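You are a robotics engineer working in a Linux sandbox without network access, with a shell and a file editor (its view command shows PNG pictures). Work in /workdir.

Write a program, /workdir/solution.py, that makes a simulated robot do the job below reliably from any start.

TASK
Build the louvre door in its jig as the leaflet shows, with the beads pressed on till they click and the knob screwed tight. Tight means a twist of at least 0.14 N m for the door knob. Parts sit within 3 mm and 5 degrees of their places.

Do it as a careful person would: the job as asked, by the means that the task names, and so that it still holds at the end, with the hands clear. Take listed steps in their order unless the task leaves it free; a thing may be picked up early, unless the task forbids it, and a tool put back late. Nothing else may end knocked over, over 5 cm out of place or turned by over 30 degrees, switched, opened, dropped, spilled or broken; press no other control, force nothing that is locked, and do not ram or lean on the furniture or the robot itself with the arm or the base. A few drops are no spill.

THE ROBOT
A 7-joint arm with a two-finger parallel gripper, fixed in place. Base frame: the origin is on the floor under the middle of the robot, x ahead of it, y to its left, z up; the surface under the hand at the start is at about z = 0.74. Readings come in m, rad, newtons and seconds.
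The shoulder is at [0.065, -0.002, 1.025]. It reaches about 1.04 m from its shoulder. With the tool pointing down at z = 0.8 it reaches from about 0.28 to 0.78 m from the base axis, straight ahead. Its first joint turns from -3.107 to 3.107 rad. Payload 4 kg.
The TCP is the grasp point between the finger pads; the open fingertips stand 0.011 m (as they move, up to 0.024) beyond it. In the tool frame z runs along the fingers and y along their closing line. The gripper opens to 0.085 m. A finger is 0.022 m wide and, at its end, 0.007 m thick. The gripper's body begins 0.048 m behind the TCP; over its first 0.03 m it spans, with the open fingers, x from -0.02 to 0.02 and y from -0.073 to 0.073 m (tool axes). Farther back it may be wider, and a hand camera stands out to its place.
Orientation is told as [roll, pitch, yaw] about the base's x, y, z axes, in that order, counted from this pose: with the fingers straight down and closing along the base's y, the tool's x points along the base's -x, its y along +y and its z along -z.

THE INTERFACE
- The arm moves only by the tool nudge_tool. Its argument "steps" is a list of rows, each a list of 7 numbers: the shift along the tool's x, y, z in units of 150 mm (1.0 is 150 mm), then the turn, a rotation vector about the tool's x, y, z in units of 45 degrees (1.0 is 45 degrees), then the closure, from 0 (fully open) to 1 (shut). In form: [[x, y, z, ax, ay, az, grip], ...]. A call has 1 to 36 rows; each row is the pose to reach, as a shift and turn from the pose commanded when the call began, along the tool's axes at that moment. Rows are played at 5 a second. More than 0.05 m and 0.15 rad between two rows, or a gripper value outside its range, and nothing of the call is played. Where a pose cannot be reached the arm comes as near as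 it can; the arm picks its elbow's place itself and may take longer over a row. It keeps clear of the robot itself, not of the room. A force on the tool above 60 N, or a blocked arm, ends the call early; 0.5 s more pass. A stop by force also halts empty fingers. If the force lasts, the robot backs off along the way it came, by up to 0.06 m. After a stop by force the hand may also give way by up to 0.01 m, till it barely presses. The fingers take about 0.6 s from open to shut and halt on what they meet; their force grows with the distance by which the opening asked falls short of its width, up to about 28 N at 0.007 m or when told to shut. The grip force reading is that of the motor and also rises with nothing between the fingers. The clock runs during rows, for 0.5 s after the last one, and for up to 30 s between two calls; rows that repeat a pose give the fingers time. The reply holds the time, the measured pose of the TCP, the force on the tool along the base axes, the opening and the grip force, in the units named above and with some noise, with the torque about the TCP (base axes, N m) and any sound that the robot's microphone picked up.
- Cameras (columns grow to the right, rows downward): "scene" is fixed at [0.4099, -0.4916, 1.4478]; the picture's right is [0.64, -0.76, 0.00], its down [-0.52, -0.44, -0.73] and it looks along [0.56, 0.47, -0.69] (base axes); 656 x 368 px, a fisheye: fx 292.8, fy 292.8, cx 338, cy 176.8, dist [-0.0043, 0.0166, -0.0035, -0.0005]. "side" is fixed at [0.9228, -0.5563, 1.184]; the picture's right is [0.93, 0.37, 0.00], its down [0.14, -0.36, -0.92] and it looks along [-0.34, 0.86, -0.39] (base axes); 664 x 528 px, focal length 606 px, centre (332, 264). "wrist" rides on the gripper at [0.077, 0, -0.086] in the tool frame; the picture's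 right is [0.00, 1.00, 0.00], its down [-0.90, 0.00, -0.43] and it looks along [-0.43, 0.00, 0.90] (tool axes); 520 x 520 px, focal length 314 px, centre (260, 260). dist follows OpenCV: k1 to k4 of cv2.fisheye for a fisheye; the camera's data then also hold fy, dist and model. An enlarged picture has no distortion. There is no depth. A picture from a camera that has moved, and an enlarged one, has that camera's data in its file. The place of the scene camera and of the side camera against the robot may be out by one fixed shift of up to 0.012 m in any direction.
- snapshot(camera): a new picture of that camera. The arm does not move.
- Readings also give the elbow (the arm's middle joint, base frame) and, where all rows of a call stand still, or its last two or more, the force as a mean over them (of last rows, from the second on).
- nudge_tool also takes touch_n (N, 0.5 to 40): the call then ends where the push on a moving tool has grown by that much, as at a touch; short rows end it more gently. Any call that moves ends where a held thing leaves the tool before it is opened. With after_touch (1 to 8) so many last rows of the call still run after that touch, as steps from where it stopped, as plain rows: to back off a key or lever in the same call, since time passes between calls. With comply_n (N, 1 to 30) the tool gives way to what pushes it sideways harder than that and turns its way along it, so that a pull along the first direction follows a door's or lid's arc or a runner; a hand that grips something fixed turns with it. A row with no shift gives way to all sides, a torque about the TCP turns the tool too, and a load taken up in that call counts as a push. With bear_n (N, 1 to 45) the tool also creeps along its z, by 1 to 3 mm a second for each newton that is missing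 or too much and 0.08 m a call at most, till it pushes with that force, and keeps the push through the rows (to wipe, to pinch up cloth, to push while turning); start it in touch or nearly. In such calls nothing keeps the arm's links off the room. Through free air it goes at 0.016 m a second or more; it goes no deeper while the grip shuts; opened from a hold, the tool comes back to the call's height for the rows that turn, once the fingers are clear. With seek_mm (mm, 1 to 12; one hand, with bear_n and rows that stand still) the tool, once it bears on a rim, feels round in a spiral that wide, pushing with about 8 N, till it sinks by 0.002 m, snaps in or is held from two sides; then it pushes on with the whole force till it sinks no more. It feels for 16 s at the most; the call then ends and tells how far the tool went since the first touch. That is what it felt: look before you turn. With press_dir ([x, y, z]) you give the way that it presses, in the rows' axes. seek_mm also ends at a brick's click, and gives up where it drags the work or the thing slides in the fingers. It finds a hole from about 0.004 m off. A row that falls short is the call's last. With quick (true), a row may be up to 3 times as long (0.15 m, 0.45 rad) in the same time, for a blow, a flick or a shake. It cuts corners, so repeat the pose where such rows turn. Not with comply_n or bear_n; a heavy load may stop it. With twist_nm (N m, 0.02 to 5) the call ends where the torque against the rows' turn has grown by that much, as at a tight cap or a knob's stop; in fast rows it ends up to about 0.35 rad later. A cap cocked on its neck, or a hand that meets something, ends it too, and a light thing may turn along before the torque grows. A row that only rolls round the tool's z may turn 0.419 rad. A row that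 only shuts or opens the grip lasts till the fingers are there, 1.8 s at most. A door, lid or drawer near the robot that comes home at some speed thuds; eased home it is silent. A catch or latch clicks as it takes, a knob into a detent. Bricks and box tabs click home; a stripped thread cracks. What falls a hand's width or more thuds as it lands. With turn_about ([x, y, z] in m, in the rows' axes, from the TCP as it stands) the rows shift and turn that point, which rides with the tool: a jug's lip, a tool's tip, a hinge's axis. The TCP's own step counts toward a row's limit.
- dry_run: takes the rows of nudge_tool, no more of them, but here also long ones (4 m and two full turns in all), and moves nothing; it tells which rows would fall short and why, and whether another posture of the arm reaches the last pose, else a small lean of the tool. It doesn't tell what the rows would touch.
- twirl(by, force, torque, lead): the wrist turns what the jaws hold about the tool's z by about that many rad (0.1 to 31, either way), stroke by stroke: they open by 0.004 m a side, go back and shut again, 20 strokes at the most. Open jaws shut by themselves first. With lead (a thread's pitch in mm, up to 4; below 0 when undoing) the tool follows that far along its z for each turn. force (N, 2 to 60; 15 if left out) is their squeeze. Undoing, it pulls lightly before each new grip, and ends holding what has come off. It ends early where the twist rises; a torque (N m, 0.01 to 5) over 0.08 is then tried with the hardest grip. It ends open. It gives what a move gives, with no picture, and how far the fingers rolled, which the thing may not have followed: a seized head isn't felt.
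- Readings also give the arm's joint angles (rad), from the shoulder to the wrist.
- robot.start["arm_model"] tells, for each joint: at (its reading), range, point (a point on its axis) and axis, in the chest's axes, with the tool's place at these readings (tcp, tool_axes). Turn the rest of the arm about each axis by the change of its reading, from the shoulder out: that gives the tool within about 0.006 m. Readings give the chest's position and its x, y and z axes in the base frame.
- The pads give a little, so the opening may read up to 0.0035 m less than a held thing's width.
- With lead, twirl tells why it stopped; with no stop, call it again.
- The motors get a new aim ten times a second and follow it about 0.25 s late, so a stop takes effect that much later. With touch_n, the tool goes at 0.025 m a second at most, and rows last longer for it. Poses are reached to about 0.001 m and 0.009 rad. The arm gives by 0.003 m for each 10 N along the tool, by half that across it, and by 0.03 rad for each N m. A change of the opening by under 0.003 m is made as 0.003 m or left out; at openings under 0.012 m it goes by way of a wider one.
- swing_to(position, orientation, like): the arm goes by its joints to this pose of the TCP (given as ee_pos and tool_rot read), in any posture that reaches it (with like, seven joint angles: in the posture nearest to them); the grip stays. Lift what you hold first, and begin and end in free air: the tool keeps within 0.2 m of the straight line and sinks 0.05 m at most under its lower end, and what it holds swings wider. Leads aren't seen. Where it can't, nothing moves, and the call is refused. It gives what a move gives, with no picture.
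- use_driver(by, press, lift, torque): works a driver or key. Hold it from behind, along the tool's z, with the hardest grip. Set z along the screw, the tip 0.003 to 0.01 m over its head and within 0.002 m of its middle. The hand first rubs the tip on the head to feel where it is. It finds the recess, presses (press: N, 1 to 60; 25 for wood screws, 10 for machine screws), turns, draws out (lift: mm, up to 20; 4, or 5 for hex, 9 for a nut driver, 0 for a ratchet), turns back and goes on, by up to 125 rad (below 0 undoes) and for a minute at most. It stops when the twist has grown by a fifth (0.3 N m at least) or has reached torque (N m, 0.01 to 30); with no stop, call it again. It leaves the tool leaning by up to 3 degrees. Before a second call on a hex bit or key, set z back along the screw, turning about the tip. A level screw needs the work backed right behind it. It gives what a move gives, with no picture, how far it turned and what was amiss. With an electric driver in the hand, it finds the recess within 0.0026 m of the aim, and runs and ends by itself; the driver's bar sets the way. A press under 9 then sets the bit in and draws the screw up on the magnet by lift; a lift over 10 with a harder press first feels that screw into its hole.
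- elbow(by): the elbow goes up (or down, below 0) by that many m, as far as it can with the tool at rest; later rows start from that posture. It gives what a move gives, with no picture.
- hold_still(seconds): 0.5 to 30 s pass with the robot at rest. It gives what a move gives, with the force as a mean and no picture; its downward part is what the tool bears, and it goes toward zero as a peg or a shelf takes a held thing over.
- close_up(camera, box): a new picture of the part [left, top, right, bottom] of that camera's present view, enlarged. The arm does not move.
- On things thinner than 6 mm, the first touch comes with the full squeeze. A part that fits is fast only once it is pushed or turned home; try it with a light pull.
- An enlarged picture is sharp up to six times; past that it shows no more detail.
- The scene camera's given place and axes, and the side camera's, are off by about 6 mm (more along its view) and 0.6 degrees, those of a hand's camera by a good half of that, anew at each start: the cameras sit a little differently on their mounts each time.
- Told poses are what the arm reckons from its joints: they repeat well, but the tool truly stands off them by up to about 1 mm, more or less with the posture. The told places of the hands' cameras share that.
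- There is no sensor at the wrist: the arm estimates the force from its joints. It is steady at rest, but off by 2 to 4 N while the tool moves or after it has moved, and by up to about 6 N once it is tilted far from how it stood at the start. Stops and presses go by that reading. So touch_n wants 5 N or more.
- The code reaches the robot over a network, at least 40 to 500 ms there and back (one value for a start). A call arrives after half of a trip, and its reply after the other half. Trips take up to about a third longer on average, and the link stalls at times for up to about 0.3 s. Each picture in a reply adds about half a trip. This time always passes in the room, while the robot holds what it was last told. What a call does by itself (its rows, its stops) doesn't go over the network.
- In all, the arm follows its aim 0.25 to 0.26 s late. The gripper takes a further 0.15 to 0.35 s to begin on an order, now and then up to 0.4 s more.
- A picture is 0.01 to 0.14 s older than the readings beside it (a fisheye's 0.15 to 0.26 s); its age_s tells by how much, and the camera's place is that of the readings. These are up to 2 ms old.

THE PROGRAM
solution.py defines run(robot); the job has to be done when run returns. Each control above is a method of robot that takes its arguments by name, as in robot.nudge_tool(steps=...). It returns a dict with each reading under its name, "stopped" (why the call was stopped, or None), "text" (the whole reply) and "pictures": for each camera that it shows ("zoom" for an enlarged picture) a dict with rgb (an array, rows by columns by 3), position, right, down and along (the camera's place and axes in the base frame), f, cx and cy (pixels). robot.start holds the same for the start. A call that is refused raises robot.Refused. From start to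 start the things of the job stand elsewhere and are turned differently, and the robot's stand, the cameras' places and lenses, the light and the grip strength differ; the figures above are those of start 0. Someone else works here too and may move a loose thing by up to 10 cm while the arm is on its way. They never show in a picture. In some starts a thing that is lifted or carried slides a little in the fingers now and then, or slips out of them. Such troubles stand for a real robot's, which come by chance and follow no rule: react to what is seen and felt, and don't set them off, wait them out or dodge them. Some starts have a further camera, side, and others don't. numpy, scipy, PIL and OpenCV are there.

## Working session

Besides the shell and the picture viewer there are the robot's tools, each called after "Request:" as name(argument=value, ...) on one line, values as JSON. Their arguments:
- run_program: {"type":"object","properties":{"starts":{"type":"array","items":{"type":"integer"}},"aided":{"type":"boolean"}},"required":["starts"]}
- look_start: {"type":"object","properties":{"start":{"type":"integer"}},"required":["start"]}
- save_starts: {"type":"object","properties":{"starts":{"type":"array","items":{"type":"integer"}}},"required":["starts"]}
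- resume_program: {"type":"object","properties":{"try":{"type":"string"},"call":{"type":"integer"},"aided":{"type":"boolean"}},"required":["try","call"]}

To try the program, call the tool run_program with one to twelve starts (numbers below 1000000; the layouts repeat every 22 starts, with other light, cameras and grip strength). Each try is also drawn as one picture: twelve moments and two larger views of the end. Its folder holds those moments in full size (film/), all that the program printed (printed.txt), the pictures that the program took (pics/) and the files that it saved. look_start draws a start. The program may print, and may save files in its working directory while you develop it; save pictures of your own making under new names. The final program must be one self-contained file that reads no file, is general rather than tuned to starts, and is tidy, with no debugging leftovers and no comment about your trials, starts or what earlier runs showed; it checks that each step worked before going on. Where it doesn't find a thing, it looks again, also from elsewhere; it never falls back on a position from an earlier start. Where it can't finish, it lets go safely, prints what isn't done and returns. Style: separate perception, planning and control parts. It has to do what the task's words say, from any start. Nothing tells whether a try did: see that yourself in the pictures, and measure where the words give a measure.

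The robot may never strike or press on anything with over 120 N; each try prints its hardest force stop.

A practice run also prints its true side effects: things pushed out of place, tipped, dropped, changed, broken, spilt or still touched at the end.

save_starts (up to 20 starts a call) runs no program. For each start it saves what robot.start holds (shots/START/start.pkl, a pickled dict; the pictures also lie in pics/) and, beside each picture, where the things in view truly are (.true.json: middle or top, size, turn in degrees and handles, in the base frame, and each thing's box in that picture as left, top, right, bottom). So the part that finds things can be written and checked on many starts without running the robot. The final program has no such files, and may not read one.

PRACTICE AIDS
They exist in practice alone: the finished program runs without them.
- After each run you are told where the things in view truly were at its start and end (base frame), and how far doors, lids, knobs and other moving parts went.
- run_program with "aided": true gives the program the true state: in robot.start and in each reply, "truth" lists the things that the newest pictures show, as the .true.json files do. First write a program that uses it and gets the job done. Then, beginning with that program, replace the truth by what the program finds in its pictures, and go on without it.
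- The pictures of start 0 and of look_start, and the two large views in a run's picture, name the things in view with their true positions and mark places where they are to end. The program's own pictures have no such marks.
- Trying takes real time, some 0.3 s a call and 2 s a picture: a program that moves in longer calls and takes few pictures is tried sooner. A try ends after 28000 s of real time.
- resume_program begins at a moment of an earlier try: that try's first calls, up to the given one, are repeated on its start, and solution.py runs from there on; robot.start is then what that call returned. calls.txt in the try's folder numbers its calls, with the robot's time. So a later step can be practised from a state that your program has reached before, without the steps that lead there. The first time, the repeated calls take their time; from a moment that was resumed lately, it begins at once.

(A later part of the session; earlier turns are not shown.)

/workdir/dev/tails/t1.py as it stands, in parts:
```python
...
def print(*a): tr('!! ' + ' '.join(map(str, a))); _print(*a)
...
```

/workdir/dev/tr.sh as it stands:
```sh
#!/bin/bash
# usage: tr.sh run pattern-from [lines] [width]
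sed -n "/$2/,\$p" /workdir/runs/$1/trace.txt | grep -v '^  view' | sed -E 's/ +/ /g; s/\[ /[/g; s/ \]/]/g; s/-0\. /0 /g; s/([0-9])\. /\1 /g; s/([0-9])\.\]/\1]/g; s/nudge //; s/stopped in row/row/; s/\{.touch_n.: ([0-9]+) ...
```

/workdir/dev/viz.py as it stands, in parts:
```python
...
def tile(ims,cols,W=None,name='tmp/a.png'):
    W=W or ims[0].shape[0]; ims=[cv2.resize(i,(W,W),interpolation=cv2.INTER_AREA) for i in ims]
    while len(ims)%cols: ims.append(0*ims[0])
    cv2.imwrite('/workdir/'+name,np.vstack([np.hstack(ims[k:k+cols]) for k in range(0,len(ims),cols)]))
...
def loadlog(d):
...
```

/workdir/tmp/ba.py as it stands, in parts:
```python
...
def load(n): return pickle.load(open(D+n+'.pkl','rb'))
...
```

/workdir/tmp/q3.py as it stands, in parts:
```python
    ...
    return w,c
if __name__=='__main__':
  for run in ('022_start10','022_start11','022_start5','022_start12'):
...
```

Request:
run_program(starts=[0,1,2,3,8,10,13,15,18,9,21,6], aided=true)

```text
start 0: the program ran to its end; ended at 992 s after 485 calls; force stops 0; side effects: none; picture: runs/028_start0/film.png
truly, at the start (base frame, m): knob stile middle [0.353, 0.497, 0.761], turned 46.0 degrees; plain stile middle [0.311, 0.555, 0.755], turned 42.0 degrees; door rail middle [0.985, 0.164, 0.755], turned 101.0 degrees; door rail middle [0.16, 0.702, 0.755], turned -37.0 degrees; walnut peg middle [0.289, 0.682, 0.767], turned -135.0 degrees; walnut peg middle [0.315, 0.657, 0.767], turned -135.0 degrees; walnut peg middle [0.315, 0.708, 0.767], turned -135.0 degrees; walnut peg middle [0.34, 0.682, 0.767], turned -135.0 degrees; louvre slat middle [0.623, 0.07, 0.77], turned -45.0 degrees; louvre slat middle [0.641, 0.052, 0.77], turned -45.0 degrees; louvre slat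 middle [0.66, 0.033, 0.77], turned -45.0 degrees; louvre slat middle [0.678, 0.015, 0.77], turned -45.0 degrees; louvre slat middle [0.697, -0.003, 0.77], turned -45.0 degrees; louvre slat middle [0.715, -0.022, 0.77], turned -45.0 degrees; louvre slat middle [0.733, -0.04, 0.77], turned -45.0 degrees; louvre slat middle [0.752, -0.059, 0.77], turned -45.0 degrees
truly, at the end (base frame, m): knob stile middle [0.457, 0.245, 0.773], turned -45.0 degrees; plain stile middle [0.582, 0.37, 0.767], turned -45.0 degrees; door rail middle [0.624, 0.204, 0.767], turned 135.0 degrees; door rail middle [0.415, 0.412, 0.767], turned -45.0 degrees; walnut peg middle [0.43, 0.557, 0.744], turned -132.0 degrees; walnut peg middle [0.354, 0.349, 0.773], turned -180.0 degrees; walnut peg middle [0.34, 0.751, 0.744], turned 57.0 degrees; walnut peg middle [0.609, 0.574, 0.744], turned 44.0 degrees; louvre slat middle [0.622, 0.072, 0.77], turned -45.0 degrees; louvre slat middle [0.463, 0.365, 0.768], turned -45.0 degrees; louvre slat middle [0.481, 0.347, 0.768], turned -45.0 degrees; louvre slat middle [0.499, 0.328, 0.768], turned -45.0 degrees; louvre slat middle [0.518, 0.309, 0.768], turned -45.0 degrees; louvre slat middle [0.571, 0.238, 0.774], turned -128.0 degrees; louvre slat middle [0.554, 0.273, 0.768], turned -45.0 degrees; louvre slat middle [0.571, 0.256, 0.78], turned -56.0 degrees
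peg 2 the peg has slipped out of the fingers
peg 3 the peg has slipped out of the fingers
peg 4 the peg has slipped out of the fingers
slat 1 the slat has slipped out of the fingers
slat 5 the slat has slipped out of the fingers
slat 6 the slat has slipped out of the fingers
slat 8 Setback('the slat does not lie as it should')
slat 8 Setback('the slat does not go in')
slat 9 Setback('no slat is to be found')
slat 9 Setback('no slat is to be found')
far bead the bead has slipped out of the fingers
near bead the bead has slipped out of the fingers
knob the knob has slipped out of the fingers
Not done: tightening the knob

start 1: the program ran to its end; ended at 1166 s after 540 calls; force stops 0; side effects: none; picture: runs/028_start1/film.png
truly, at the start (base frame, m): knob stile middle [0.487, 0.099, 0.761], turned -4.0 degrees; plain stile middle [0.508, 0.179, 0.755], turned -2.0 degrees; door rail middle [0.664, -0.518, 0.755], turned -173.0 degrees; door rail middle [0.521, 0.35, 0.755], turned -84.0 degrees; walnut peg middle [0.587, 0.278, 0.767], turned 180.0 degrees; walnut peg middle [0.587, 0.242, 0.767], turned 180.0 degrees; walnut peg middle [0.623, 0.278, 0.767], turned 180.0 degrees; walnut peg middle [0.623, 0.242, 0.767], turned 180.0 degrees; louvre slat middle [0.39, -0.391, 0.77], turned -90.0 degrees; louvre slat middle [0.39, -0.417, 0.77], turned -90.0 degrees; louvre slat middle [0.39, -0.443, 0.77], turned -90.0 degrees; louvre slat middle [0.39, -0.469, 0.77], turned -90.0 degrees; louvre slat middle [0.39, -0.495, 0.77], turned -90.0 degrees; louvre slat middle [0.39, -0.521, 0.77], turned -90.0 degrees; louvre slat middle [0.39, -0.547, 0.77], turned -90.0 degrees; louvre slat middle [0.39, -0.573, 0.77], turned -90.0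 degrees
truly, at the end (base frame, m): knob stile middle [0.486, 0.095, 0.761], turned -5.0 degrees; plain stile middle [0.573, -0.15, 0.767], turned -90.0 degrees; door rail middle [0.485, -0.297, 0.767], turned -90.0 degrees; door rail middle [0.484, -0.003, 0.767], turned -90.0 degrees; walnut peg middle [0.587, 0.277, 0.767], turned -180.0 degrees; walnut peg middle [0.396, -0.003, 0.773], turned 135.0 degrees; walnut peg middle [0.535, 0.224, 0.744], turned 129.0 degrees; walnut peg middle [0.573, -0.003, 0.773], turned 135.0 degrees; louvre slat middle [0.461, -0.326, 0.777], turned -91.0 degrees; louvre slat middle [0.486, -0.069, 0.767], turned -89.0 degrees; louvre slat middle [0.476, -0.114, 0.758], turned -2.0 degrees; louvre slat middle [0.486, -0.096, 0.767], turned -89.0 degrees; louvre slat middle [0.473, -0.149, 0.758], turned 79.0 degrees; louvre slat middle [0.467, -0.154, 0.764], turned -92.0 degrees; louvre slat middle [0.398, -0.533, 0.778], turned -90.0 degrees; louvre slat middle [0.485, -0.18, 0.767], turned -83.0 degrees
first stile the knob stile has slipped out of the fingers
peg 3 the peg has slipped out of the fingers
peg 4 the peg has slipped out of the fingers
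slat 1 the slat has slipped out of the fingers
slat 2 Setback('the slat does not lie as it should')
slat 2 Setback('the slat does not go in')
slat 3 Setback('the slat does not lie as it should')
slat 3 Setback('the slat does not go in')
slat 4 the slat has slipped out of the fingers
slat 5 the slat has slipped out of the fingers
slat 6 Setback('the slat does not lie as it should')
slat 6 Setback('the slat does not lie as it should')
slat 7 Setback('no slat is to be found')
slat 7 Setback('no slat is to be found')
slat 8 Setback('no slat is to be found')
slat 8 Setback('no slat is to be found')
slat 9 Setback('no slat is to be found')
slat 9 Setback('no slat is to be found')
far bead the bead has slipped out of the fingers
near bead KeyError('knob stile')
near bead KeyError('knob stile')
knob KeyError('knob stile')
knob KeyError('knob stile')
Not done: tightening the knob

start 2: the program ran to its end; ended at 312 s after 130 calls; force stops 0; side effects: none; picture: runs/028_start2/film.png
truly, at the start (base frame, m): knob stile middle [0.306, 0.456, 0.761], turned 45.0 degrees; plain stile middle [0.252, 0.5, 0.755], turned 45.0 degrees; door rail middle [0.951, 0.197, 0.755], turned -106.0 degrees; door rail middle [0.136, 0.599, 0.755], turned 28.0 degrees; walnut peg middle [0.254, 0.647, 0.767], turned -135.0 degrees; walnut peg middle [0.279, 0.622, 0.767], turned -135.0 degrees; walnut peg middle [0.279, 0.673, 0.767], turned -135.0 degrees; walnut peg middle [0.305, 0.647, 0.767], turned -135.0 degrees; louvre slat middle [0.588, 0.035, 0.77], turned -45.0 degrees; louvre slat middle [0.606, 0.016, 0.77], turned -45.0 degrees; louvre slat middle [0.624, -0.002, 0.77], turned -45.0 degrees; louvre slat middle [0.643, -0.02, 0.77], turned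 -45.0 degrees; louvre slat middle [0.661, -0.039, 0.77], turned -45.0 degrees; louvre slat middle [0.68, -0.057, 0.77], turned -45.0 degrees; louvre slat middle [0.698, -0.076, 0.77], turned -45.0 degrees; louvre slat middle [0.716, -0.094, 0.77], turned -45.0 degrees
truly, at the end (base frame, m): knob stile middle [0.389, 0.302, 0.78], turned 1.0 degrees; plain stile middle [0.549, 0.35, 0.781], turned -16.0 degrees; door rail middle [0.588, 0.199, 0.781], turned 135.0 degrees; door rail middle [0.372, 0.392, 0.785], turned -50.0 degrees; walnut peg middle [0.254, 0.647, 0.767], turned -135.0 degrees; walnut peg middle [0.279, 0.622, 0.767], turned -135.0 degrees; walnut peg middle [0.279, 0.673, 0.767], turned -135.0 degrees; walnut peg middle [0.305, 0.647, 0.767], turned -135.0 degrees; louvre slat middle [0.588, 0.035, 0.77], turned -45.0 degrees; louvre slat middle [0.606, 0.016, 0.77], turned -45.0 degrees; louvre slat middle [0.624, -0.002, 0.77], turned -45.0 degrees; louvre slat middle [0.643, -0.02, 0.77], turned -45.0 degrees; louvre slat middle [0.661, -0.039, 0.77], turned -45.0 degrees; louvre slat middle [0.68, -0.057, 0.77], turned -45.0 degrees; louvre slat middle [0.698, -0.076, 0.77], turned -45.0 degrees; louvre slat middle [0.716, -0.094, 0.77], turned -45.0 degrees
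first stile the knob stile has slipped out of the fingers
second stile the plain stile has slipped out of the fingers
left rail the rail has slipped out of the fingers
right rail the rail has slipped out of the fingers
Not done: peg 1, peg 2, peg 3, peg 4, slat 1, slat 2, slat 3, slat 4, slat 5, slat 6, slat 7, slat 8, slat 9, far bead, near bead, knob, tightening the knob

start 3: the program ran to its end; ended at 1004 s after 485 calls; force stops 0; side effects: none; picture: runs/028_start3/film.png
truly, at the start (base frame, m): knob stile middle [0.527, 0.098, 0.761], turned -4.0 degrees; plain stile middle [0.532, 0.179, 0.755], turned -1.0 degrees; door rail middle [0.74, -0.48, 0.755], turned 172.0 degrees; door rail middle [0.43, 0.336, 0.755], turned 47.0 degrees; walnut peg middle [0.587, 0.278, 0.767], turned 180.0 degrees; walnut peg middle [0.587, 0.242, 0.767], turned 180.0 degrees; walnut peg middle [0.623, 0.278, 0.767], turned 180.0 degrees; walnut peg middle [0.623, 0.242, 0.767], turned 180.0 degrees; louvre slat middle [0.39, -0.391, 0.77], turned -90.0 degrees; louvre slat middle [0.39, -0.417, 0.77], turned -90.0 degrees; louvre slat middle [0.39, -0.443, 0.77], turned -90.0 degrees; louvre slat middle [0.39, -0.469, 0.77], turned -90.0 degrees; louvre slat middle [0.39, -0.495, 0.77], turned -90.0 degrees; louvre slat middle [0.39, -0.521, 0.77], turned -90.0 degrees; louvre slat middle [0.39, -0.547, 0.77], turned -90.0 degrees; louvre slat middle [0.39, -0.573, 0.77], turned -90.0 degrees
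truly, at the end (base frame, m): knob stile middle [0.397, -0.15, 0.773], turned -90.0 degrees; plain stile middle [0.573, -0.15, 0.767], turned -90.0 degrees; door rail middle [0.507, 0.428, 0.761], turned 102.0 degrees; door rail middle [0.485, -0.003, 0.767], turned 90.0 degrees; walnut peg middle [0.587, 0.278, 0.767], turned 180.0 degrees; walnut peg middle [0.397, -0.003, 0.773], turned 135.0 degrees; walnut peg middle [0.623, 0.278, 0.767], turned 180.0 degrees; walnut peg middle [0.594, 0.082, 0.744], turned -20.0 degrees; louvre slat middle [0.405, -0.36, 0.743], turned -7.0 degrees; louvre slat middle [0.484, -0.286, 0.777], turned -90.0 degrees; louvre slat middle [0.485, -0.069, 0.768], turned -90.0 degrees; louvre slat middle [0.457, -0.36, 0.749], turned -4.0 degrees; louvre slat middle [0.485, -0.121, 0.768], turned -90.0 degrees; louvre slat middle [0.485, -0.147, 0.768], turned -90.0 degrees; louvre slat middle [0.479, -0.323, 0.769], turned -90.0 degrees; louvre slat middle [0.484, -0.296, 0.777], turned -90.0 degrees
right rail the rail has slipped out of the fingers
peg 2 the peg has slipped out of the fingers
peg 3 KeyError(('rail', 1))
peg 3 KeyError(('rail', 1))
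peg 4 KeyError(('rail', 1))
peg 4 KeyError(('rail', 1))
slat 1 the slat has slipped out of the fingers
slat 2 Setback('the slat does not sit as it should in the fingers')
slat 3 the slat has slipped out of the fingers
slat 6 the slat has slipped out of the fingers
slat 7 Setback('the slat does not sit as it should in the fingers')
slat 8 Setback('no slat is to be found')
slat 8 Setback('no slat is to be found')
slat 9 Setback('no slat is to be found')
slat 9 Setback('no slat is to be found')
far bead the bead has slipped out of the fingers
near bead Setback('the bead is no longer where it was')
near bead Setback('the bead is no longer where it was')
knob the knob has slipped out of the fingers
Not done: tightening the knob

start 8: the program ran to its end; ended at 1085 s after 444 calls; force stops 0; side effects: ld slat0 on the floor; picture: runs/028_start8/film.png
truly, at the start (base frame, m): knob stile middle [0.337, 0.497, 0.761], turned 45.0 degrees; plain stile middle [0.277, 0.535, 0.755], turned 44.0 degrees; door rail middle [0.943, 0.255, 0.755], turned 114.0 degrees; door rail middle [0.193, 0.714, 0.755], turned -64.0 degrees; walnut peg middle [0.289, 0.682, 0.767], turned -135.0 degrees; walnut peg middle [0.315, 0.657, 0.767], turned -135.0 degrees; walnut peg middle [0.315, 0.708, 0.767], turned -135.0 degrees; walnut peg middle [0.34, 0.682, 0.767], turned -135.0 degrees; louvre slat middle [0.623, 0.07, 0.77], turned -45.0 degrees; louvre slat middle [0.641, 0.052, 0.77], turned -45.0 degrees; louvre slat middle [0.66, 0.033, 0.77], turned -45.0 degrees; louvre slat middle [0.678, 0.015, 0.77], turned -45.0 degrees; louvre slat middle [0.697, -0.003, 0.77], turned -45.0 degrees; louvre slat middle [0.715, -0.022, 0.77], turned -45.0 degrees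; louvre slat middle [0.733, -0.04, 0.77], turned -45.0 degrees; louvre slat middle [0.752, -0.059, 0.77], turned -45.0 degrees
truly, at the end (base frame, m): knob stile middle [0.457, 0.246, 0.773], turned -45.0 degrees; plain stile middle [0.582, 0.37, 0.767], turned -45.0 degrees; door rail middle [0.624, 0.204, 0.767], turned 135.0 degrees; door rail middle [0.415, 0.411, 0.767], turned -45.0 degrees; walnut peg middle [0.463, 0.498, 0.783], turned -178.0 degrees; walnut peg middle [0.353, 0.349, 0.773], turned -180.0 degrees; walnut peg middle [0.422, 0.644, 0.744], turned -122.0 degrees; walnut peg middle [0.441, 0.565, 0.744], turned 38.0 degrees; louvre slat middle [0.274, -0.044, 0.003], turned -71.0 degrees; louvre slat middle [0.463, 0.365, 0.768], turned -45.0 degrees; louvre slat middle [0.648, 0.145, 0.749], turned -45.0 degrees; louvre slat middle [0.5, 0.328, 0.768], turned -45.0 degrees; louvre slat middle [0.518, 0.31, 0.768], turned -45.0 degrees; louvre slat middle [0.536, 0.291, 0.768], turned -45.0 degrees; louvre slat middle [0.555, 0.273, 0.768], turned -45.0 degrees; louvre slat middle [0.702, 0.057, 0.766], turned -135.0 degrees
second stile Setback('something is in the way at the plain stile')
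peg 2 the peg has slipped out of the fingers
peg 3 the peg has slipped out of the fingers
peg 4 the peg has slipped out of the fingers
slat 1 the slat has slipped out of the fingers
slat 2 the slat has slipped out of the fingers
slat 3 the slat has slipped out of the fingers
slat 8 the slat has slipped out of the fingers
far bead Setback('something is in the way at the bead')
far bead Setback('something is in the way at the bead')
near bead the bead has slipped out of the fingers
knob the knob has slipped out of the fingers
Not done: tightening the knob

start 10: the program ran to its end; ended at 1036 s after 514 calls; force stops 0; side effects: none; picture: runs/028_start10/film.png
truly, at the start (base frame, m): knob stile middle [0.223, 0.508, 0.761], turned 40.0 degrees; plain stile middle [0.182, 0.571, 0.755], turned 45.0 degrees; door rail middle [0.823, 0.227, 0.755], turned 51.0 degrees; door rail middle [0.06, 0.656, 0.755], turned -95.0 degrees; walnut peg middle [0.183, 0.718, 0.767], turned -135.0 degrees; walnut peg middle [0.208, 0.692, 0.767], turned -135.0 degrees; walnut peg middle [0.208, 0.743, 0.767], turned -135.0 degrees; walnut peg middle [0.234, 0.718, 0.767], turned -135.0 degrees; louvre slat middle [0.517, 0.105, 0.77], turned -45.0 degrees; louvre slat middle [0.535, 0.087, 0.77], turned -45.0 degrees; louvre slat middle [0.554, 0.069, 0.77], turned -45.0 degrees; louvre slat middle [0.572, 0.05, 0.77], turned -45.0 degrees; louvre slat middle [0.59, 0.032, 0.77], turned -45.0 degrees; louvre slat middle [0.609, 0.014, 0.77], turned -45.0 degrees; louvre slat middle [0.627, -0.005, 0.77], turned -45.0 degrees; louvre slat middle [0.646, -0.023, 0.77], turned -45.0 degrees
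truly, at the end (base frame, m): knob stile middle [0.225, 0.506, 0.761], turned 39.0 degrees; plain stile middle [0.476, 0.406, 0.767], turned -45.0 degrees; door rail middle [0.518, 0.24, 0.767], turned 135.0 degrees; door rail middle [0.309, 0.447, 0.767], turned 135.0 degrees; walnut peg middle [0.321, 0.631, 0.744], turned -65.0 degrees; walnut peg middle [0.247, 0.384, 0.773], turned -180.0 degrees; walnut peg middle [0.417, 0.609, 0.744], turned -123.0 degrees; walnut peg middle [0.209, 0.696, 0.762], turned -18.0 degrees; louvre slat middle [0.411, 0.332, 0.758], turned -48.0 degrees; louvre slat middle [0.355, 0.402, 0.768], turned -46.0 degrees; louvre slat middle [0.367, 0.381, 0.77], turned 45.0 degrees; louvre slat middle [0.436, 0.295, 0.758], turned 40.0 degrees; louvre slat middle [0.388, 0.368, 0.768], turned -50.0 degrees; louvre slat middle [0.403, 0.354, 0.769], turned -56.0 degrees; louvre slat middle [0.42, 0.336, 0.774], turned -22.0 degrees; louvre slat middle [0.423, 0.334, 0.782], turned -22.0 degrees
first stile the knob stile has slipped out of the fingers
peg 2 the peg has slipped out of the fingers
peg 3 the peg has slipped out of the fingers
peg 4 the peg has slipped out of the fingers
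slat 1 the slat has slipped out of the fingers
slat 2 Setback('the slat does not lie as it should')
slat 3 the slat has slipped out of the fingers
slat 4 Setback('the slat does not lie as it should')
slat 4 Setback('the slat does not go in')
slat 5 Setback('the slat does not lie as it should')
slat 5 Setback('the slat does not lie as it should')
slat 6 the slat has slipped out of the fingers
slat 7 Setback('no slat is to be found')
slat 7 Setback('no slat is to be found')
slat 8 Setback('no slat is to be found')
slat 8 Setback('no slat is to be found')
slat 9 Setback('no slat is to be found')
slat 9 Setback('no slat is to be found')
far bead the bead has slipped out of the fingers
near bead KeyError('knob stile')
near bead KeyError('knob stile')
knob KeyError('knob stile')
knob KeyError('knob stile')
Not done: tightening the knob

start 13: the program ran to its end; ended at 243 s after 113 calls; force stops 0; side effects: none; picture: runs/028_start13/film.png
truly, at the start (base frame, m): knob stile middle [0.284, 0.437, 0.761], turned 44.0 degrees; plain stile middle [0.251, 0.514, 0.755], turned 45.0 degrees; door rail middle [0.879, 0.105, 0.755], turned 33.0 degrees; door rail middle [0.097, 0.613, 0.755], turned 112.0 degrees; walnut peg middle [0.254, 0.647, 0.767], turned -135.0 degrees; walnut peg middle [0.279, 0.622, 0.767], turned -135.0 degrees; walnut peg middle [0.279, 0.673, 0.767], turned -135.0 degrees; walnut peg middle [0.305, 0.647, 0.767], turned -135.0 degrees; louvre slat middle [0.588, 0.035, 0.77], turned -45.0 degrees; louvre slat middle [0.606, 0.016, 0.77], turned -45.0 degrees; louvre slat middle [0.624, -0.002, 0.77], turned -45.0 degrees; louvre slat middle [0.643, -0.02, 0.77], turned -45.0 degrees; louvre slat middle [0.661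, -0.039, 0.77], turned -45.0 degrees; louvre slat middle [0.68, -0.057, 0.77], turned -45.0 degrees; louvre slat middle [0.698, -0.076, 0.77], turned -45.0 degrees; louvre slat middle [0.716, -0.094, 0.77], turned -45.0 degrees
truly, at the end (base frame, m): knob stile middle [0.422, 0.21, 0.773], turned -45.0 degrees; plain stile middle [0.289, 0.498, 0.755], turned 40.0 degrees; door rail middle [0.733, 0.081, 0.772], turned 58.0 degrees; door rail middle [0.158, 0.586, 0.756], turned 119.0 degrees; walnut peg middle [0.255, 0.647, 0.767], turned -136.0 degrees; walnut peg middle [0.279, 0.622, 0.767], turned -135.0 degrees; walnut peg middle [0.279, 0.673, 0.767], turned -135.0 degrees; walnut peg middle [0.305, 0.647, 0.767], turned -135.0 degrees; louvre slat middle [0.588, 0.035, 0.77], turned -45.0 degrees; louvre slat middle [0.606, 0.016, 0.77], turned -45.0 degrees; louvre slat middle [0.624, -0.002, 0.77], turned -45.0 degrees; louvre slat middle [0.643, -0.02, 0.77], turned -45.0 degrees; louvre slat middle [0.661, -0.039, 0.77], turned -45.0 degrees; louvre slat middle [0.68, -0.057, 0.77], turned -45.0 degrees; louvre slat middle [0.698, -0.076, 0.77], turned -45.0 degrees; louvre slat middle [0.716, -0.094, 0.77], turned -45.0 degrees
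second stile the plain stile has slipped out of the fingers
left rail the rail has slipped out of the fingers
right rail the rail has slipped out of the fingers
Not done: peg 1, peg 2, peg 3, peg 4, slat 1, slat 2, slat 3, slat 4, slat 5, slat 6, slat 7, slat 8, slat 9, far bead, near bead, knob, tightening the knob

start 15: the program ran to its end; ended at 899 s after 436 calls; force stops 0; side effects: none; picture: runs/028_start15/film.png
truly, at the start (base frame, m): knob stile middle [0.467, 0.088, 0.761], turned -2.0 degrees; plain stile middle [0.604, 0.169, 0.755], turned -4.0 degrees; door rail middle [0.743, -0.522, 0.755], turned -141.0 degrees; door rail middle [0.4, 0.33, 0.755], turned 173.0 degrees; walnut peg middle [0.587, 0.278, 0.767], turned 180.0 degrees; walnut peg middle [0.587, 0.242, 0.767], turned 180.0 degrees; walnut peg middle [0.623, 0.278, 0.767], turned 180.0 degrees; walnut peg middle [0.623, 0.242, 0.767], turned 180.0 degrees; louvre slat middle [0.39, -0.391, 0.77], turned -90.0 degrees; louvre slat middle [0.39, -0.417, 0.77], turned -90.0 degrees; louvre slat middle [0.39, -0.443, 0.77], turned -90.0 degrees; louvre slat middle [0.39, -0.469, 0.77], turned -90.0 degrees; louvre slat middle [0.39, -0.495, 0.77], turned -90.0 degrees; louvre slat middle [0.39, -0.521, 0.77], turned -90.0 degrees; louvre slat middle [0.39, -0.547, 0.77], turned -90.0 degrees; louvre slat middle [0.39, -0.573, 0.77], turned -90.0 degrees
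truly, at the end (base frame, m): knob stile middle [0.397, -0.15, 0.773], turned -90.0 degrees; plain stile middle [0.573, -0.15, 0.767], turned -90.0 degrees; door rail middle [0.486, -0.297, 0.767], turned -90.0 degrees; door rail middle [0.486, -0.003, 0.767], turned 90.0 degrees; walnut peg middle [0.587, 0.278, 0.767], turned -171.0 degrees; walnut peg middle [0.398, -0.003, 0.773], turned 135.0 degrees; walnut peg middle [0.675, 0.085, 0.744], turned -167.0 degrees; walnut peg middle [0.571, 0.087, 0.744], turned -95.0 degrees; louvre slat middle [0.487, -0.274, 0.785], turned -91.0 degrees; louvre slat middle [0.485, -0.069, 0.768], turned -90.0 degrees; louvre slat middle [0.486, -0.095, 0.768], turned -90.0 degrees; louvre slat middle [0.486, -0.121, 0.768], turned -90.0 degrees; louvre slat middle [0.479, -0.357, 0.749], turned -90.0 degrees; louvre slat middle [0.4, -0.505, 0.778], turned -89.0 degrees; louvre slat middle [0.485, -0.199, 0.768], turned -90.0 degrees; louvre slat middle [0.485, -0.225, 0.768], turned -90.0 degrees
peg 2 the peg has slipped out of the fingers
peg 3 the peg has slipped out of the fingers
peg 4 the peg has slipped out of the fingers
slat 1 the slat has slipped out of the fingers
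slat 5 the slat has slipped out of the fingers
slat 6 the slat has slipped out of the fingers
slat 9 the slat has slipped out of the fingers
far bead the bead has slipped out of the fingers
near bead the bead has slipped out of the fingers
knob the knob has slipped out of the fingers
Not done: tightening the knob

start 18: the program ran to its end; ended at 1092 s after 492 calls; force stops 0; side effects: none; picture: runs/028_start18/film.png
truly, at the start (base frame, m): knob stile middle [0.332, 0.48, 0.761], turned 44.0 degrees; plain stile middle [0.281, 0.523, 0.755], turned 45.0 degrees; door rail middle [0.967, 0.168, 0.755], turned 39.0 degrees; door rail middle [0.192, 0.568, 0.755], turned -64.0 degrees; walnut peg middle [0.289, 0.682, 0.767], turned -135.0 degrees; walnut peg middle [0.315, 0.657, 0.767], turned -135.0 degrees; walnut peg middle [0.315, 0.708, 0.767], turned -135.0 degrees; walnut peg middle [0.34, 0.682, 0.767], turned -135.0 degrees; louvre slat middle [0.623, 0.07, 0.77], turned -45.0 degrees; louvre slat middle [0.641, 0.052, 0.77], turned -45.0 degrees; louvre slat middle [0.66, 0.033, 0.77], turned -45.0 degrees; louvre slat middle [0.678, 0.015, 0.77], turned -45.0 degrees; louvre slat middle [0.697, -0.004, 0.77], turned -45.0 degrees; louvre slat middle [0.715, -0.022, 0.77], turned -45.0 degrees; louvre slat middle [0.733, -0.04, 0.77], turned -45.0 degrees; louvre slat middle [0.752, -0.059, 0.77], turned -45.0 degrees
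truly, at the end (base frame, m): knob stile middle [0.457, 0.245, 0.774], turned -45.0 degrees; plain stile middle [0.582, 0.37, 0.767], turned -45.0 degrees; door rail middle [0.624, 0.204, 0.769], turned 135.0 degrees; door rail middle [0.416, 0.412, 0.769], turned -45.0 degrees; walnut peg middle [0.289, 0.682, 0.767], turned -135.0 degrees; walnut peg middle [0.315, 0.657, 0.767], turned -135.0 degrees; walnut peg middle [0.315, 0.708, 0.767], turned -135.0 degrees; walnut peg middle [0.34, 0.682, 0.767], turned -135.0 degrees; louvre slat middle [0.439, 0.128, 0.751], turned -135.0 degrees; louvre slat middle [0.643, 0.05, 0.77], turned -45.0 degrees; louvre slat middle [0.661, 0.032, 0.77], turned -45.0 degrees; louvre slat middle [0.679, 0.014, 0.77], turned -45.0 degrees; louvre slat middle [0.646, 0.138, 0.743], turned -45.0 degrees; louvre slat middle [0.716, -0.023, 0.77], turned -45.0 degrees; louvre slat middle [0.734, -0.041, 0.77], turned -45.0 degrees; louvre slat middle [0.751, -0.057, 0.77], turned -45.0 degrees
left rail Setback('the rail does not lie as it should')
left rail Setback('the rail is not to be seen')
right rail Setback('the rail does not lie as it should')
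right rail Setback('the rail is not to be seen')
peg 1 KeyError(('rail', -1))
peg 1 KeyError(('rail', -1))
peg 2 KeyError(('rail', -1))
peg 2 KeyError(('rail', -1))
peg 3 KeyError(('rail', 1))
peg 3 KeyError(('rail', 1))
peg 4 KeyError(('rail', 1))
peg 4 KeyError(('rail', 1))
slat 1 the slat has slipped out of the fingers
slat 2 Setback('something is in the way at the slat')
slat 2 Setback('something is in the way at the slat')
slat 3 Setback('something is in the way at the slat')
slat 3 the slat has slipped out of the fingers
slat 4 Setback('something is in the way at the slat')
slat 4 Setback('something is in the way at the slat')
slat 5 Setback('something is in the way at the slat')
slat 5 Setback('the slat is no longer where it was')
slat 6 Setback('no slat is to be found')
slat 6 Setback('no slat is to be found')
slat 7 Setback('no slat is to be found')
slat 7 Setback('no slat is to be found')
slat 8 Setback('no slat is to be found')
slat 8 Setback('no slat is to be found')
slat 9 Setback('no slat is to be found')
slat 9 Setback('no slat is to be found')
far bead the bead has slipped out of the fingers
near bead the bead has slipped out of the fingers
knob the knob has slipped out of the fingers
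Not done: tightening the knob

start 9: the program ran to its end; ended at 1199 s after 526 calls; force stops 0; side effects: none; picture: runs/028_start9/film.png
truly, at the start (base frame, m): knob stile middle [0.337, 0.471, 0.761], turned -136.0 degrees; plain stile middle [0.281, 0.521, 0.755], turned 44.0 degrees; door rail middle [0.87, 0.15, 0.755], turned 44.0 degrees; door rail middle [0.16, 0.634, 0.755], turned -119.0 degrees; walnut peg middle [0.289, 0.682, 0.767], turned -135.0 degrees; walnut peg middle [0.315, 0.657, 0.767], turned -135.0 degrees; walnut peg middle [0.315, 0.708, 0.767], turned -135.0 degrees; walnut peg middle [0.34, 0.682, 0.767], turned -135.0 degrees; louvre slat middle [0.623, 0.07, 0.77], turned -45.0 degrees; louvre slat middle [0.641, 0.052, 0.77], turned -45.0 degrees; louvre slat middle [0.66, 0.033, 0.77], turned -45.0 degrees; louvre slat middle [0.678, 0.015, 0.77], turned -45.0 degrees; louvre slat middle [0.697, -0.003, 0.77], turned -45.0 degrees; louvre slat middle [0.715, -0.022, 0.77], turned -45.0 degrees; louvre slat middle [0.733, -0.04, 0.77], turned -45.0 degrees; louvre slat middle [0.752, -0.059, 0.77], turned -45.0 degrees
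truly, at the end (base frame, m): knob stile middle [0.457, 0.245, 0.773], turned -45.0 degrees; plain stile middle [0.582, 0.37, 0.767], turned -45.0 degrees; door rail middle [0.623, 0.203, 0.767], turned 135.0 degrees; door rail middle [0.416, 0.412, 0.767], turned 135.0 degrees; walnut peg middle [0.289, 0.682, 0.767], turned -135.0 degrees; walnut peg middle [0.3, 0.53, 0.744], turned -98.0 degrees; walnut peg middle [0.315, 0.708, 0.767], turned -135.0 degrees; walnut peg middle [0.34, 0.682, 0.767], turned -135.0 degrees; louvre slat middle [0.445, 0.384, 0.768], turned -45.0 degrees; louvre slat middle [0.648, 0.137, 0.751], turned -42.0 degrees; louvre slat middle [0.633, 0.129, 0.754], turned 138.0 degrees; louvre slat middle [0.5, 0.328, 0.768], turned -45.0 degrees; louvre slat middle [0.518, 0.31, 0.768], turned -45.0 degrees; louvre slat middle [0.561, 0.257, 0.773], turned -146.0 degrees; louvre slat middle [0.547, 0.274, 0.781], turned -60.0 degrees; louvre slat middle [0.594, 0.244, 0.773], turned 49.0 degrees
peg 1 the peg has slipped out of the fingers
peg 2 Setback('the peg is no longer where it was')
peg 2 Setback('the peg is no longer where it was')
peg 3 Setback('the peg is no longer where it was')
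peg 3 Setback('no peg is to be found')
peg 4 Setback('no peg is to be found')
peg 4 Setback('no peg is to be found')
slat 2 the slat has slipped out of the fingers
slat 3 the slat has slipped out of the fingers
slat 5 the slat has slipped out of the fingers
slat 6 the slat has slipped out of the fingers
slat 7 Setback('the slat does not go home')
slat 7 Setback('the slat does not go in')
slat 8 Setback('the slat does not go in')
slat 8 Setback('no slat is to be found')
slat 9 Setback('no slat is to be found')
slat 9 Setback('no slat is to be found')
far bead the bead has slipped out of the fingers
near bead the bead has slipped out of the fingers
knob the knob has slipped out of the fingers
Not done: tightening the knob

start 21: the program ran to its end; ended at 950 s after 446 calls; force stops 0; side effects: none; picture: runs/028_start21/film.png
truly, at the start (base frame, m): knob stile middle [0.491, 0.089, 0.761], turned 0.0 degrees; plain stile middle [0.52, 0.171, 0.755], turned -4.0 degrees; door rail middle [0.641, -0.479, 0.755], turned 178.0 degrees; door rail middle [0.428, 0.322, 0.755], turned 104.0 degrees; walnut peg middle [0.587, 0.278, 0.767], turned 180.0 degrees; walnut peg middle [0.587, 0.242, 0.767], turned 180.0 degrees; walnut peg middle [0.623, 0.278, 0.767], turned 180.0 degrees; walnut peg middle [0.623, 0.242, 0.767], turned 180.0 degrees; louvre slat middle [0.39, -0.391, 0.77], turned -90.0 degrees; louvre slat middle [0.39, -0.417, 0.77], turned -90.0 degrees; louvre slat middle [0.39, -0.443, 0.77], turned -90.0 degrees; louvre slat middle [0.39, -0.469, 0.77], turned -90.0 degrees; louvre slat middle [0.39, -0.495, 0.77], turned -90.0 degrees; louvre slat middle [0.39, -0.521, 0.77], turned -90.0 degrees; louvre slat middle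 [0.39, -0.547, 0.77], turned -90.0 degrees; louvre slat middle [0.39, -0.573, 0.77], turned -90.0 degrees
truly, at the end (base frame, m): knob stile middle [0.397, -0.15, 0.773], turned -90.0 degrees; plain stile middle [0.573, -0.15, 0.767], turned -90.0 degrees; door rail middle [0.485, -0.297, 0.767], turned -90.0 degrees; door rail middle [0.484, -0.003, 0.767], turned 90.0 degrees; walnut peg middle [0.628, 0.131, 0.744], turned -160.0 degrees; walnut peg middle [0.397, -0.003, 0.773], turned 135.0 degrees; walnut peg middle [0.679, -0.016, 0.744], turned -174.0 degrees; walnut peg middle [0.573, -0.003, 0.773], turned 135.0 degrees; louvre slat middle [0.485, -0.043, 0.768], turned -90.0 degrees; louvre slat middle [0.485, -0.069, 0.768], turned -90.0 degrees; louvre slat middle [0.485, -0.095, 0.768], turned -90.0 degrees; louvre slat middle [0.4, -0.433, 0.766], turned 50.0 degrees; louvre slat middle [0.485, -0.147, 0.768], turned -90.0 degrees; louvre slat middle [0.485, -0.173, 0.768], turned -90.0 degrees; louvre slat middle [0.485, -0.199, 0.768], turned -90.0 degrees; louvre slat middle [0.421, -0.391, 0.763], turned 180.0 degrees
peg 3 the peg has slipped out of the fingers
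peg 4 the peg has slipped out of the fingers
slat 4 the slat has slipped out of the fingers
slat 8 the slat has slipped out of the fingers
slat 9 the slat has slipped out of the fingers
far bead the bead has slipped out of the fingers
near bead the bead has slipped out of the fingers
knob the knob has slipped out of the fingers
Not done: tightening the knob

start 6: the program ran to its end; ended at 269 s after 114 calls; force stops 0; side effects: none; picture: runs/028_start6/film.png
truly, at the start (base frame, m): knob stile middle [0.3, 0.449, 0.761], turned 47.0 degrees; plain stile middle [0.252, 0.5, 0.755], turned 45.0 degrees; door rail middle [0.925, 0.099, 0.755], turned -151.0 degrees; door rail middle [0.113, 0.542, 0.755], turned 156.0 degrees; walnut peg middle [0.254, 0.647, 0.767], turned -135.0 degrees; walnut peg middle [0.279, 0.622, 0.767], turned -135.0 degrees; walnut peg middle [0.279, 0.673, 0.767], turned -135.0 degrees; walnut peg middle [0.305, 0.647, 0.767], turned -135.0 degrees; louvre slat middle [0.588, 0.035, 0.77], turned -45.0 degrees; louvre slat middle [0.606, 0.016, 0.77], turned -45.0 degrees; louvre slat middle [0.624, -0.002, 0.77], turned -45.0 degrees; louvre slat middle [0.643, -0.02, 0.77], turned -45.0 degrees; louvre slat middle [0.661, -0.039, 0.77], turned -45.0 degrees; louvre slat middle [0.68, -0.057, 0.77], turned -45.0 degrees; louvre slat middle [0.698, -0.076, 0.77], turned -45.0 degrees; louvre slat middle [0.716, -0.094, 0.77], turned -45.0 degrees
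truly, at the end (base frame, m): knob stile middle [0.422, 0.21, 0.773], turned -45.0 degrees; plain stile middle [0.547, 0.334, 0.767], turned -45.0 degrees; door rail middle [0.927, 0.095, 0.755], turned -128.0 degrees; door rail middle [0.381, 0.377, 0.767], turned 135.0 degrees; walnut peg middle [0.254, 0.647, 0.767], turned -135.0 degrees; walnut peg middle [0.279, 0.622, 0.767], turned -135.0 degrees; walnut peg middle [0.279, 0.673, 0.767], turned -135.0 degrees; walnut peg middle [0.305, 0.647, 0.767], turned -135.0 degrees; louvre slat middle [0.588, 0.035, 0.77], turned -45.0 degrees; louvre slat middle [0.606, 0.016, 0.77], turned -45.0 degrees; louvre slat middle [0.624, -0.002, 0.77], turned -45.0 degrees; louvre slat middle [0.643, -0.02, 0.77], turned -45.0 degrees; louvre slat middle [0.661, -0.039, 0.77], turned -45.0 degrees; louvre slat middle [0.68, -0.057, 0.77], turned -45.0 degrees; louvre slat middle [0.698, -0.076, 0.77], turned -45.0 degrees; louvre slat middle [0.716, -0.094, 0.77], turned -45.0 degrees
left rail the rail has slipped out of the fingers
right rail the rail has slipped out of the fingers
Not done: peg 1, peg 2, peg 3, peg 4, slat 1, slat 2, slat 3, slat 4, slat 5, slat 6, slat 7, slat 8, slat 9, far bead, near bead, knob, tightening the knob
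```

```bash
cd /workdir; for d in runs/028_*; do echo $d $(grep -c PROVOKED $d/trace.txt) $(grep -c 'left the tool' $d/trace.txt); done; echo S18; dev/tr.sh 028_start18 '== 0 first' 75 200 | grep -v 'fit.*sup=0.[0-5]' | sed -n '1,62p' | cut -c1-170
```

```text
runs/028_start0 9 0
runs/028_start1 6 1
runs/028_start10 7 1
runs/028_start13 3 0
runs/028_start15 10 0
runs/028_start18 5 0
runs/028_start2 4 0
runs/028_start21 8 0
runs/028_start3 5 2
runs/028_start6 2 0
runs/028_start8 9 0
runs/028_start9 7 1
S18
== 0 first stile
 #36 n=21 F=[0.2 -0.6 -1.1] gap=85.1 | err=[0.7 0.6 -0.3 -0.1 -0.3 0.2]
 fit6 knob stile v[16] d=[-6.82 2.94 0 0 0 0.13] sup=0.77/0.78 n=211
 fit12 plain stile v[16] d=[6.89 -2.95 0.01 0 0 0.13] sup=0.64/0.36 n=209
 fit13 plain stile v[16] d=[0.87 -2.96 0 0 0 0.13] sup=0.63/0.43 n=208
 take knob stile at [-256 -10 -12 0 0 89] (0, 14, 12, 0, 0, 0, 0) w=44.0
 #38 n=4 F=[0.7 -1.4 -1.9] gap=56.0 | err=[0.6 0.1 0.3 0.1 0 0.1]
 #39 n=10 F=[-0.2 -1.1 -0.7] gap=56.0 | err=[0.4 -0.6 0.5 0.1 0 -0]
 fit14 knob stile v[17] d=[-0.86 -0.62 0.02 -0.02 -0.08 0.11] sup=0.84/0.72 n=275
 #41 n=11 T9 F=[-0.3 -0.3 -1.3] gap=56.0 | err=[0.3 0 0.1 0.1 -0.1 0.1]
 #42 n=4 F=[-0.5 -0.3 -1.1] gap=44.0 | err=[0.5 0.1 -0.3 0.1 -0.1 -0]
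 #43 n=7 F=[0.4 -0.4 -4.7] gap=44.0 | err=[0.4 0.2 -0.2 0.1 -0.1 0.1] part=[-255.3 -10.8 33.5]
 #44 n=18 F=[1.4 0.3 -2.3] gap=44.0 | err=[0 -0.4 -0.2 -0.1 0 -0.1] part=[0 -87.6 22.2]
 fit15 knob stile v[18] d=[-0.87 -0.77 -10.54 -1.28 -0.26 -0.34] sup=0.88/0.97 n=229
 #46 n=12 T12 F=[0.8 -0.9 -2.1] gap=44.0 row 11: TOUCH' | err=[0 -0.5 -8.8 0.2 0.1 0.2] part=[0.1 -88.5 1.8]
 #47 n=13 {'bear_n': 12, 'press_dir': [0.004241033784282574, 0.022513323768129395, 0.9997375475020194]} F=[-2.6 -3.2 9.2] gap=44.0 | err=[0.1 -0.3 0.2 0.7 0 0.2] part=[0.
 #48 n=4 F=[1.6 -1.4 -1.2] gap=56.3 | err=[0.1 -0.1 0 0 0 0]
 #49 n=7 F=[-0.6 1 -1.1] gap=56.8 | err=[0.3 -0.2 5.7 -0.5 -0.2 0]
 #50 n=4 F=[0.9 0.4 -0] gap=56.8 | err=[-0.1 -0.1 0 -0.1 0.1 -0]
 fit16 knob stile v[19] d=[0.44 -0.6 1.75 0.01 -0.11 -0.34] sup=0.81/0.83 n=273
== 1 second stile
 #52 n=22 F=[0.8 1.2 -1.2] gap=56.3 | err=[-0.2 -0.7 0.6 0.1 -0.3 -0.2]
 fit17 plain stile v[20] d=[1.16 -1.87 0 0 0 -0.1] sup=0.64/0.08 n=214
 fit18 plain stile v[20] d=[0.55 -1.87 0 0 0 -0.1] sup=0.61/0.03 n=210
 fit19 plain stile v[20] d=[-1.16 1.87 0 0 0 -0.11] sup=0.64/0.06 n=213
 fit20 plain stile v[20] d=[-4.06 1.87 0 0 0 -0.11] sup=0.61/0.04 n=212
 #54 n=5 F=[0.8 -0.2 -1.4] gap=56.3 | err=[0.6 -0.8 0.6 -0.3 0 -0.1]
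 #55 n=3 F=[1.3 -0.3 -2] gap=56.3 | err=[-0.3 0 -0.2 0.4 0.1 -0.1]
 fit21 plain stile v[21] d=[0.98 -1.4 0 0 0 -0.09] sup=0.60/0.08 n=215
 fit23 plain stile v[21] d=[-0.97 1.39 0 0 0 -0.09] sup=0.60/0.06 n=214
 fit24 plain stile v[21] d=[6.97 1.39 0 0 0 -0.09] sup=0.60/0.06 n=214
 #57 n=14 F=[0.1 0.5 -0.7] gap=56.3 | err=[-0.7 -0.4 0 0.2 -0.1 -0]
 fit26 plain stile v[22] d=[5.93 -1.92 0 0 0 0.31] sup=0.71/0.79 n=203
 take plain stile at [-321 -16 -12 0 0 90] (0, 14, 20, 0, 0, 0, 0) w=44.0
 #59 n=4 F=[0.3 0.7 -0.6] gap=64.4 | err=[-0.6 -0.3 -0.1 0.2 -0.1 -0]
 #60 n=17 F=[1 -0.8 -1.7] gap=64.4 | err=[-0.3 -0.4 0 0 -0.1 0.1]
 fit29 plain stile v[23] d=[-1.19 1.08 0.1 0.03 -0.05 0.12] sup=0.84/0.76 n=283
 #62 n=11 T9 F=[1.1 -1.8 -0.6] gap=64.4 | err=[-0.9 -0.6 -0.2 0 -0.2 -0.1]
 #63 n=4 F=[1.4 -1.4 -0.8] gap=44.0 | err=[-0.7 -0.1 -0.3 0 -0.2 -0.1]
 #64 n=7 F=[-1 -2.4 -3.2] gap=44.0 | err=[-0.5 -0.3 -0.2 0 -0.2 -0.1] part=[-322.2 -17.8 33.6]
 #65 n=18 F=[-0.5 -0.6 -3.4] gap=44.0 | err=[0.2 0.4 1 0 0 -0] part=[0.2 87.6 21]
 #66 n=3 F=[-0.4 0.2 -3.7] gap=44.0 | err=[-0.9 -0.2 -0.5 0.1 0 -0] part=[-0.9 88.3 22.5]
 fit30 plain stile v[24] d=[0.36 0.42 -0.81 1.15 -0.11 -0.08] sup=0.89/0.97 n=223
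 #68 n=12 T12 F=[-1.8 -0.7 -2.4] gap=44.0 row 12: TOUCH' | err=[-0.4 1.2 -7.4 0 0 -0.1] part=[-0.4 88 0.5]
 #69 n=4 F=[-1.2 0 -2.3] gap=56.3 | err=[-0.5 1.1 0 0 0 -0.1]
 #70 n=7 F=[0.6 1 -1.9] gap=56.3 | err=[-0.5 0.7 0.2 0 0 -0.1]
 fit31 plain stile v[25] d=[-0.24 -0.01 0.61 0.05 -0.14 -0.02] sup=0.85/0.75 n=278
== 2 left rail
 #72 n=23 F=[-0.2 -1.3 1.2] gap=56.3 | err=[-1.2 -1 -0.2 -0.1 0 -0]
 #73 n=3 F=[0.1 -1.2 0.4] gap=56.3 | err=[-0.4 0.1 0.2 -0.1 0 -0]
 fit32 rail v[26] d=[-1.73 -1.11 0.01 0 0 -1.03] sup=0.89/0.70 n=175
 take rail at [-417 -48 -12 0 0 71] (0, 14, 20, 0, 0, 0, 0) w=42.0
 #75 n=4 F=[0 -1.1 0.4] gap=62.4 | err=[-0.4 0.1 0 0 0 -0]
 #76 n=12 F=[-0.6 1.7 -0.7] gap=62.4 | err=[0.4 0.5 0.2 0.1 -0.2 -0.2]
 fit33 rail v[27] d=[-0.66 -0.08 -0.17 0 -0.17 0.12] sup=0.99/0.92 n=267
 #78 n=12 T9 F=[0.4 0.1 -0.1] gap=62.4 | err=[-0.3 -0.4 0.6 0 0 -0.1]
 #79 n=4 F=[0.2 -0.1 -0.5] gap=42.0 | err=[-0.3 -0.2 0.2 -0.1 0.1 -0.1]
 #80 n=7 F=[-0.4 -2.9 -3.5] gap=42.0 | err=[0 0.2 -0.1 -0.1 0.1 -0.1] part=[-416.7 -48.7 33.2]
 #81 n=11 F=[-0.2 0.9 -2.2] gap=42.0 | err=[-0.3 0.1 0 -0.3 0 0.1] part=[-146.7 -0.3 38]
 fit34 rail v[28] d=[0.06 -0.18 -0.13 0.15 -0.32 -0.09] sup=0.96/0.94 n=235
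 #83 n=22 T14 F=[-0.7 -0.3 -4.5] gap=42.0 | err=[-0.7 -0.2 0.5 0.3 -0.5 -0.1] part=[-148.6 0.3 11.3]
 #84 n=10 T14 F=[0.2 0.6 -1.2] gap=42.0 row 9: TOUCH' | err=[0 -0.1 -9.3 0 -0.2 -0.1] part=[-147.1 0 1.3]
```

```bash
cd /workdir; grep -B7 'something is in the way' runs/028_start8/trace.txt | grep -v view | sed -E 's/ +/ /g' | cut -c1-200; cat > tmp/cases.py <<'EOF'
import sys,glob; sys.path.insert(0,'dev')
from viz import *
def cases(pat='028_*'):
    for d in sorted(glob.glob('runs/'+pat)):
        try: C=pickle.load(open(d+'/cases.pkl','rb'))
        except FileNotFoundError: continue
        for k,c in enumerate(C): yield d[5:],k,c
if __name__=='__main__':
    ims=[]; last=None
    for d,k,c in cases():
        if not any(n in c['name'] for n in sys.argv[1].split(',')): continue
        if d!=last: V,X=loadlog(d); last=d
        im=V[c['views'][1]].rgb[:400,60:460,::-1].copy(); cv2.putText(im,f"{d[9:]}.{k}",(5,25),0,.8,(0,0,255),2); ims.append(im)
    print(len(ims)); tile(ims,7,260)
EOF
python3 tmp/cases.py slat
```

```text
 take plain stile at [-332. -11. -12. -0. 0. 89.] (0, 14, 20, 0, 0, 0, 0) w=44.0
 #51 nudge n=4 F=[ 0.6 0.1 -0.3] gap=64.4 | err=[0.2 0.3 0.2 0.1 0.1 0.2]
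 #52 nudge n=10 F=[0.2 0.8 1. ] gap=64.4 | err=[ 0.1 0. -0.2 -0.1 -0.3 -0.2]
 fit21 plain stile v[21] d=[-0.19 0.52 -0.1 0.02 -0.01 -0.05] sup=0.91/0.91 n=286
 #54 nudge n=12 {'touch_n': 9} F=[0.9 0.3 3.5] gap=64.8 stopped in row 11: TOUCH' | err=[ 0.7 -0.7 -11.7 -0.3 -0. -0.1]
 #55 nudge n=6 F=[ 0.7 -0.7 -0.4] gap=64.4 | err=[ 0.7 0.3 0.1 -0.2 -0. -0.1]
!! second stile Setback('something is in the way at the plain stile')
--
 take bead at [ 345. 20. 0. -0. -0. -180.] (28, 1.5, 16, 180, 0, 0, 0) w=24.0
 #378 nudge n=4 F=[0.3 1.2 2. ] gap=40.0 | err=[-0.1 -0.4 -0.1 0.1 -0. 0.1]
 #379 nudge n=19 F=[-1.6 -1. 0.8] gap=40.0 | err=[-0.8 0.5 0.2 0. 0.2 0. ]
 fit74 bead v[98] d=[-0.76 -0.15 -0.22 -0. 0. -0.04] sup=0.88/0.00 n=158
 #381 nudge n=13 {'touch_n': 9} F=[ 0.1 -1. 3. ] gap=40.0 stopped in row 12: TOUCH' | err=[ 0. 0.1 -12.4 -0.1 0.1 -0. ]
 #382 nudge n=6 F=[-0.6 0.4 0.4] gap=40.0 | err=[ 0.1 -0. 0.5 0. 0.2 -0. ]
!! far bead Setback('something is in the way at the bead')
--
 take bead at [345. 20. 0. 0. 0. 180.] (28, 1.5, 16, 180, 0, 0, 0) w=24.0
 #389 nudge n=4 F=[-0.2 0.7 0.8] gap=40.0 | err=[-0.2 0.1 -0.2 -0.1 0.1 -0.1]
 #390 nudge n=19 F=[-0.8 -0.8 1.5] gap=40.0 | err=[-0.5 0.4 0.5 0.1 0.1 -0.2]
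 fit79 bead v[102] d=[-0.67 0.03 -0.24 -0. 0. 0. ] sup=0.90/0.00 n=158
 #392 nudge n=12 {'touch_n': 9} F=[-1.7 0.2 2.8] gap=40.0 stopped in row 12: TOUCH' | err=[ -0.7 -0.3 -12.3 -0.1 -0. -0.2]
 #393 nudge n=6 F=[-1.6 0.3 0.2] gap=40.0 | err=[-0.4 -0.6 0. 0.1 0.1 -0.2]
!! far bead Setback('something is in the way at the bead')
29
```

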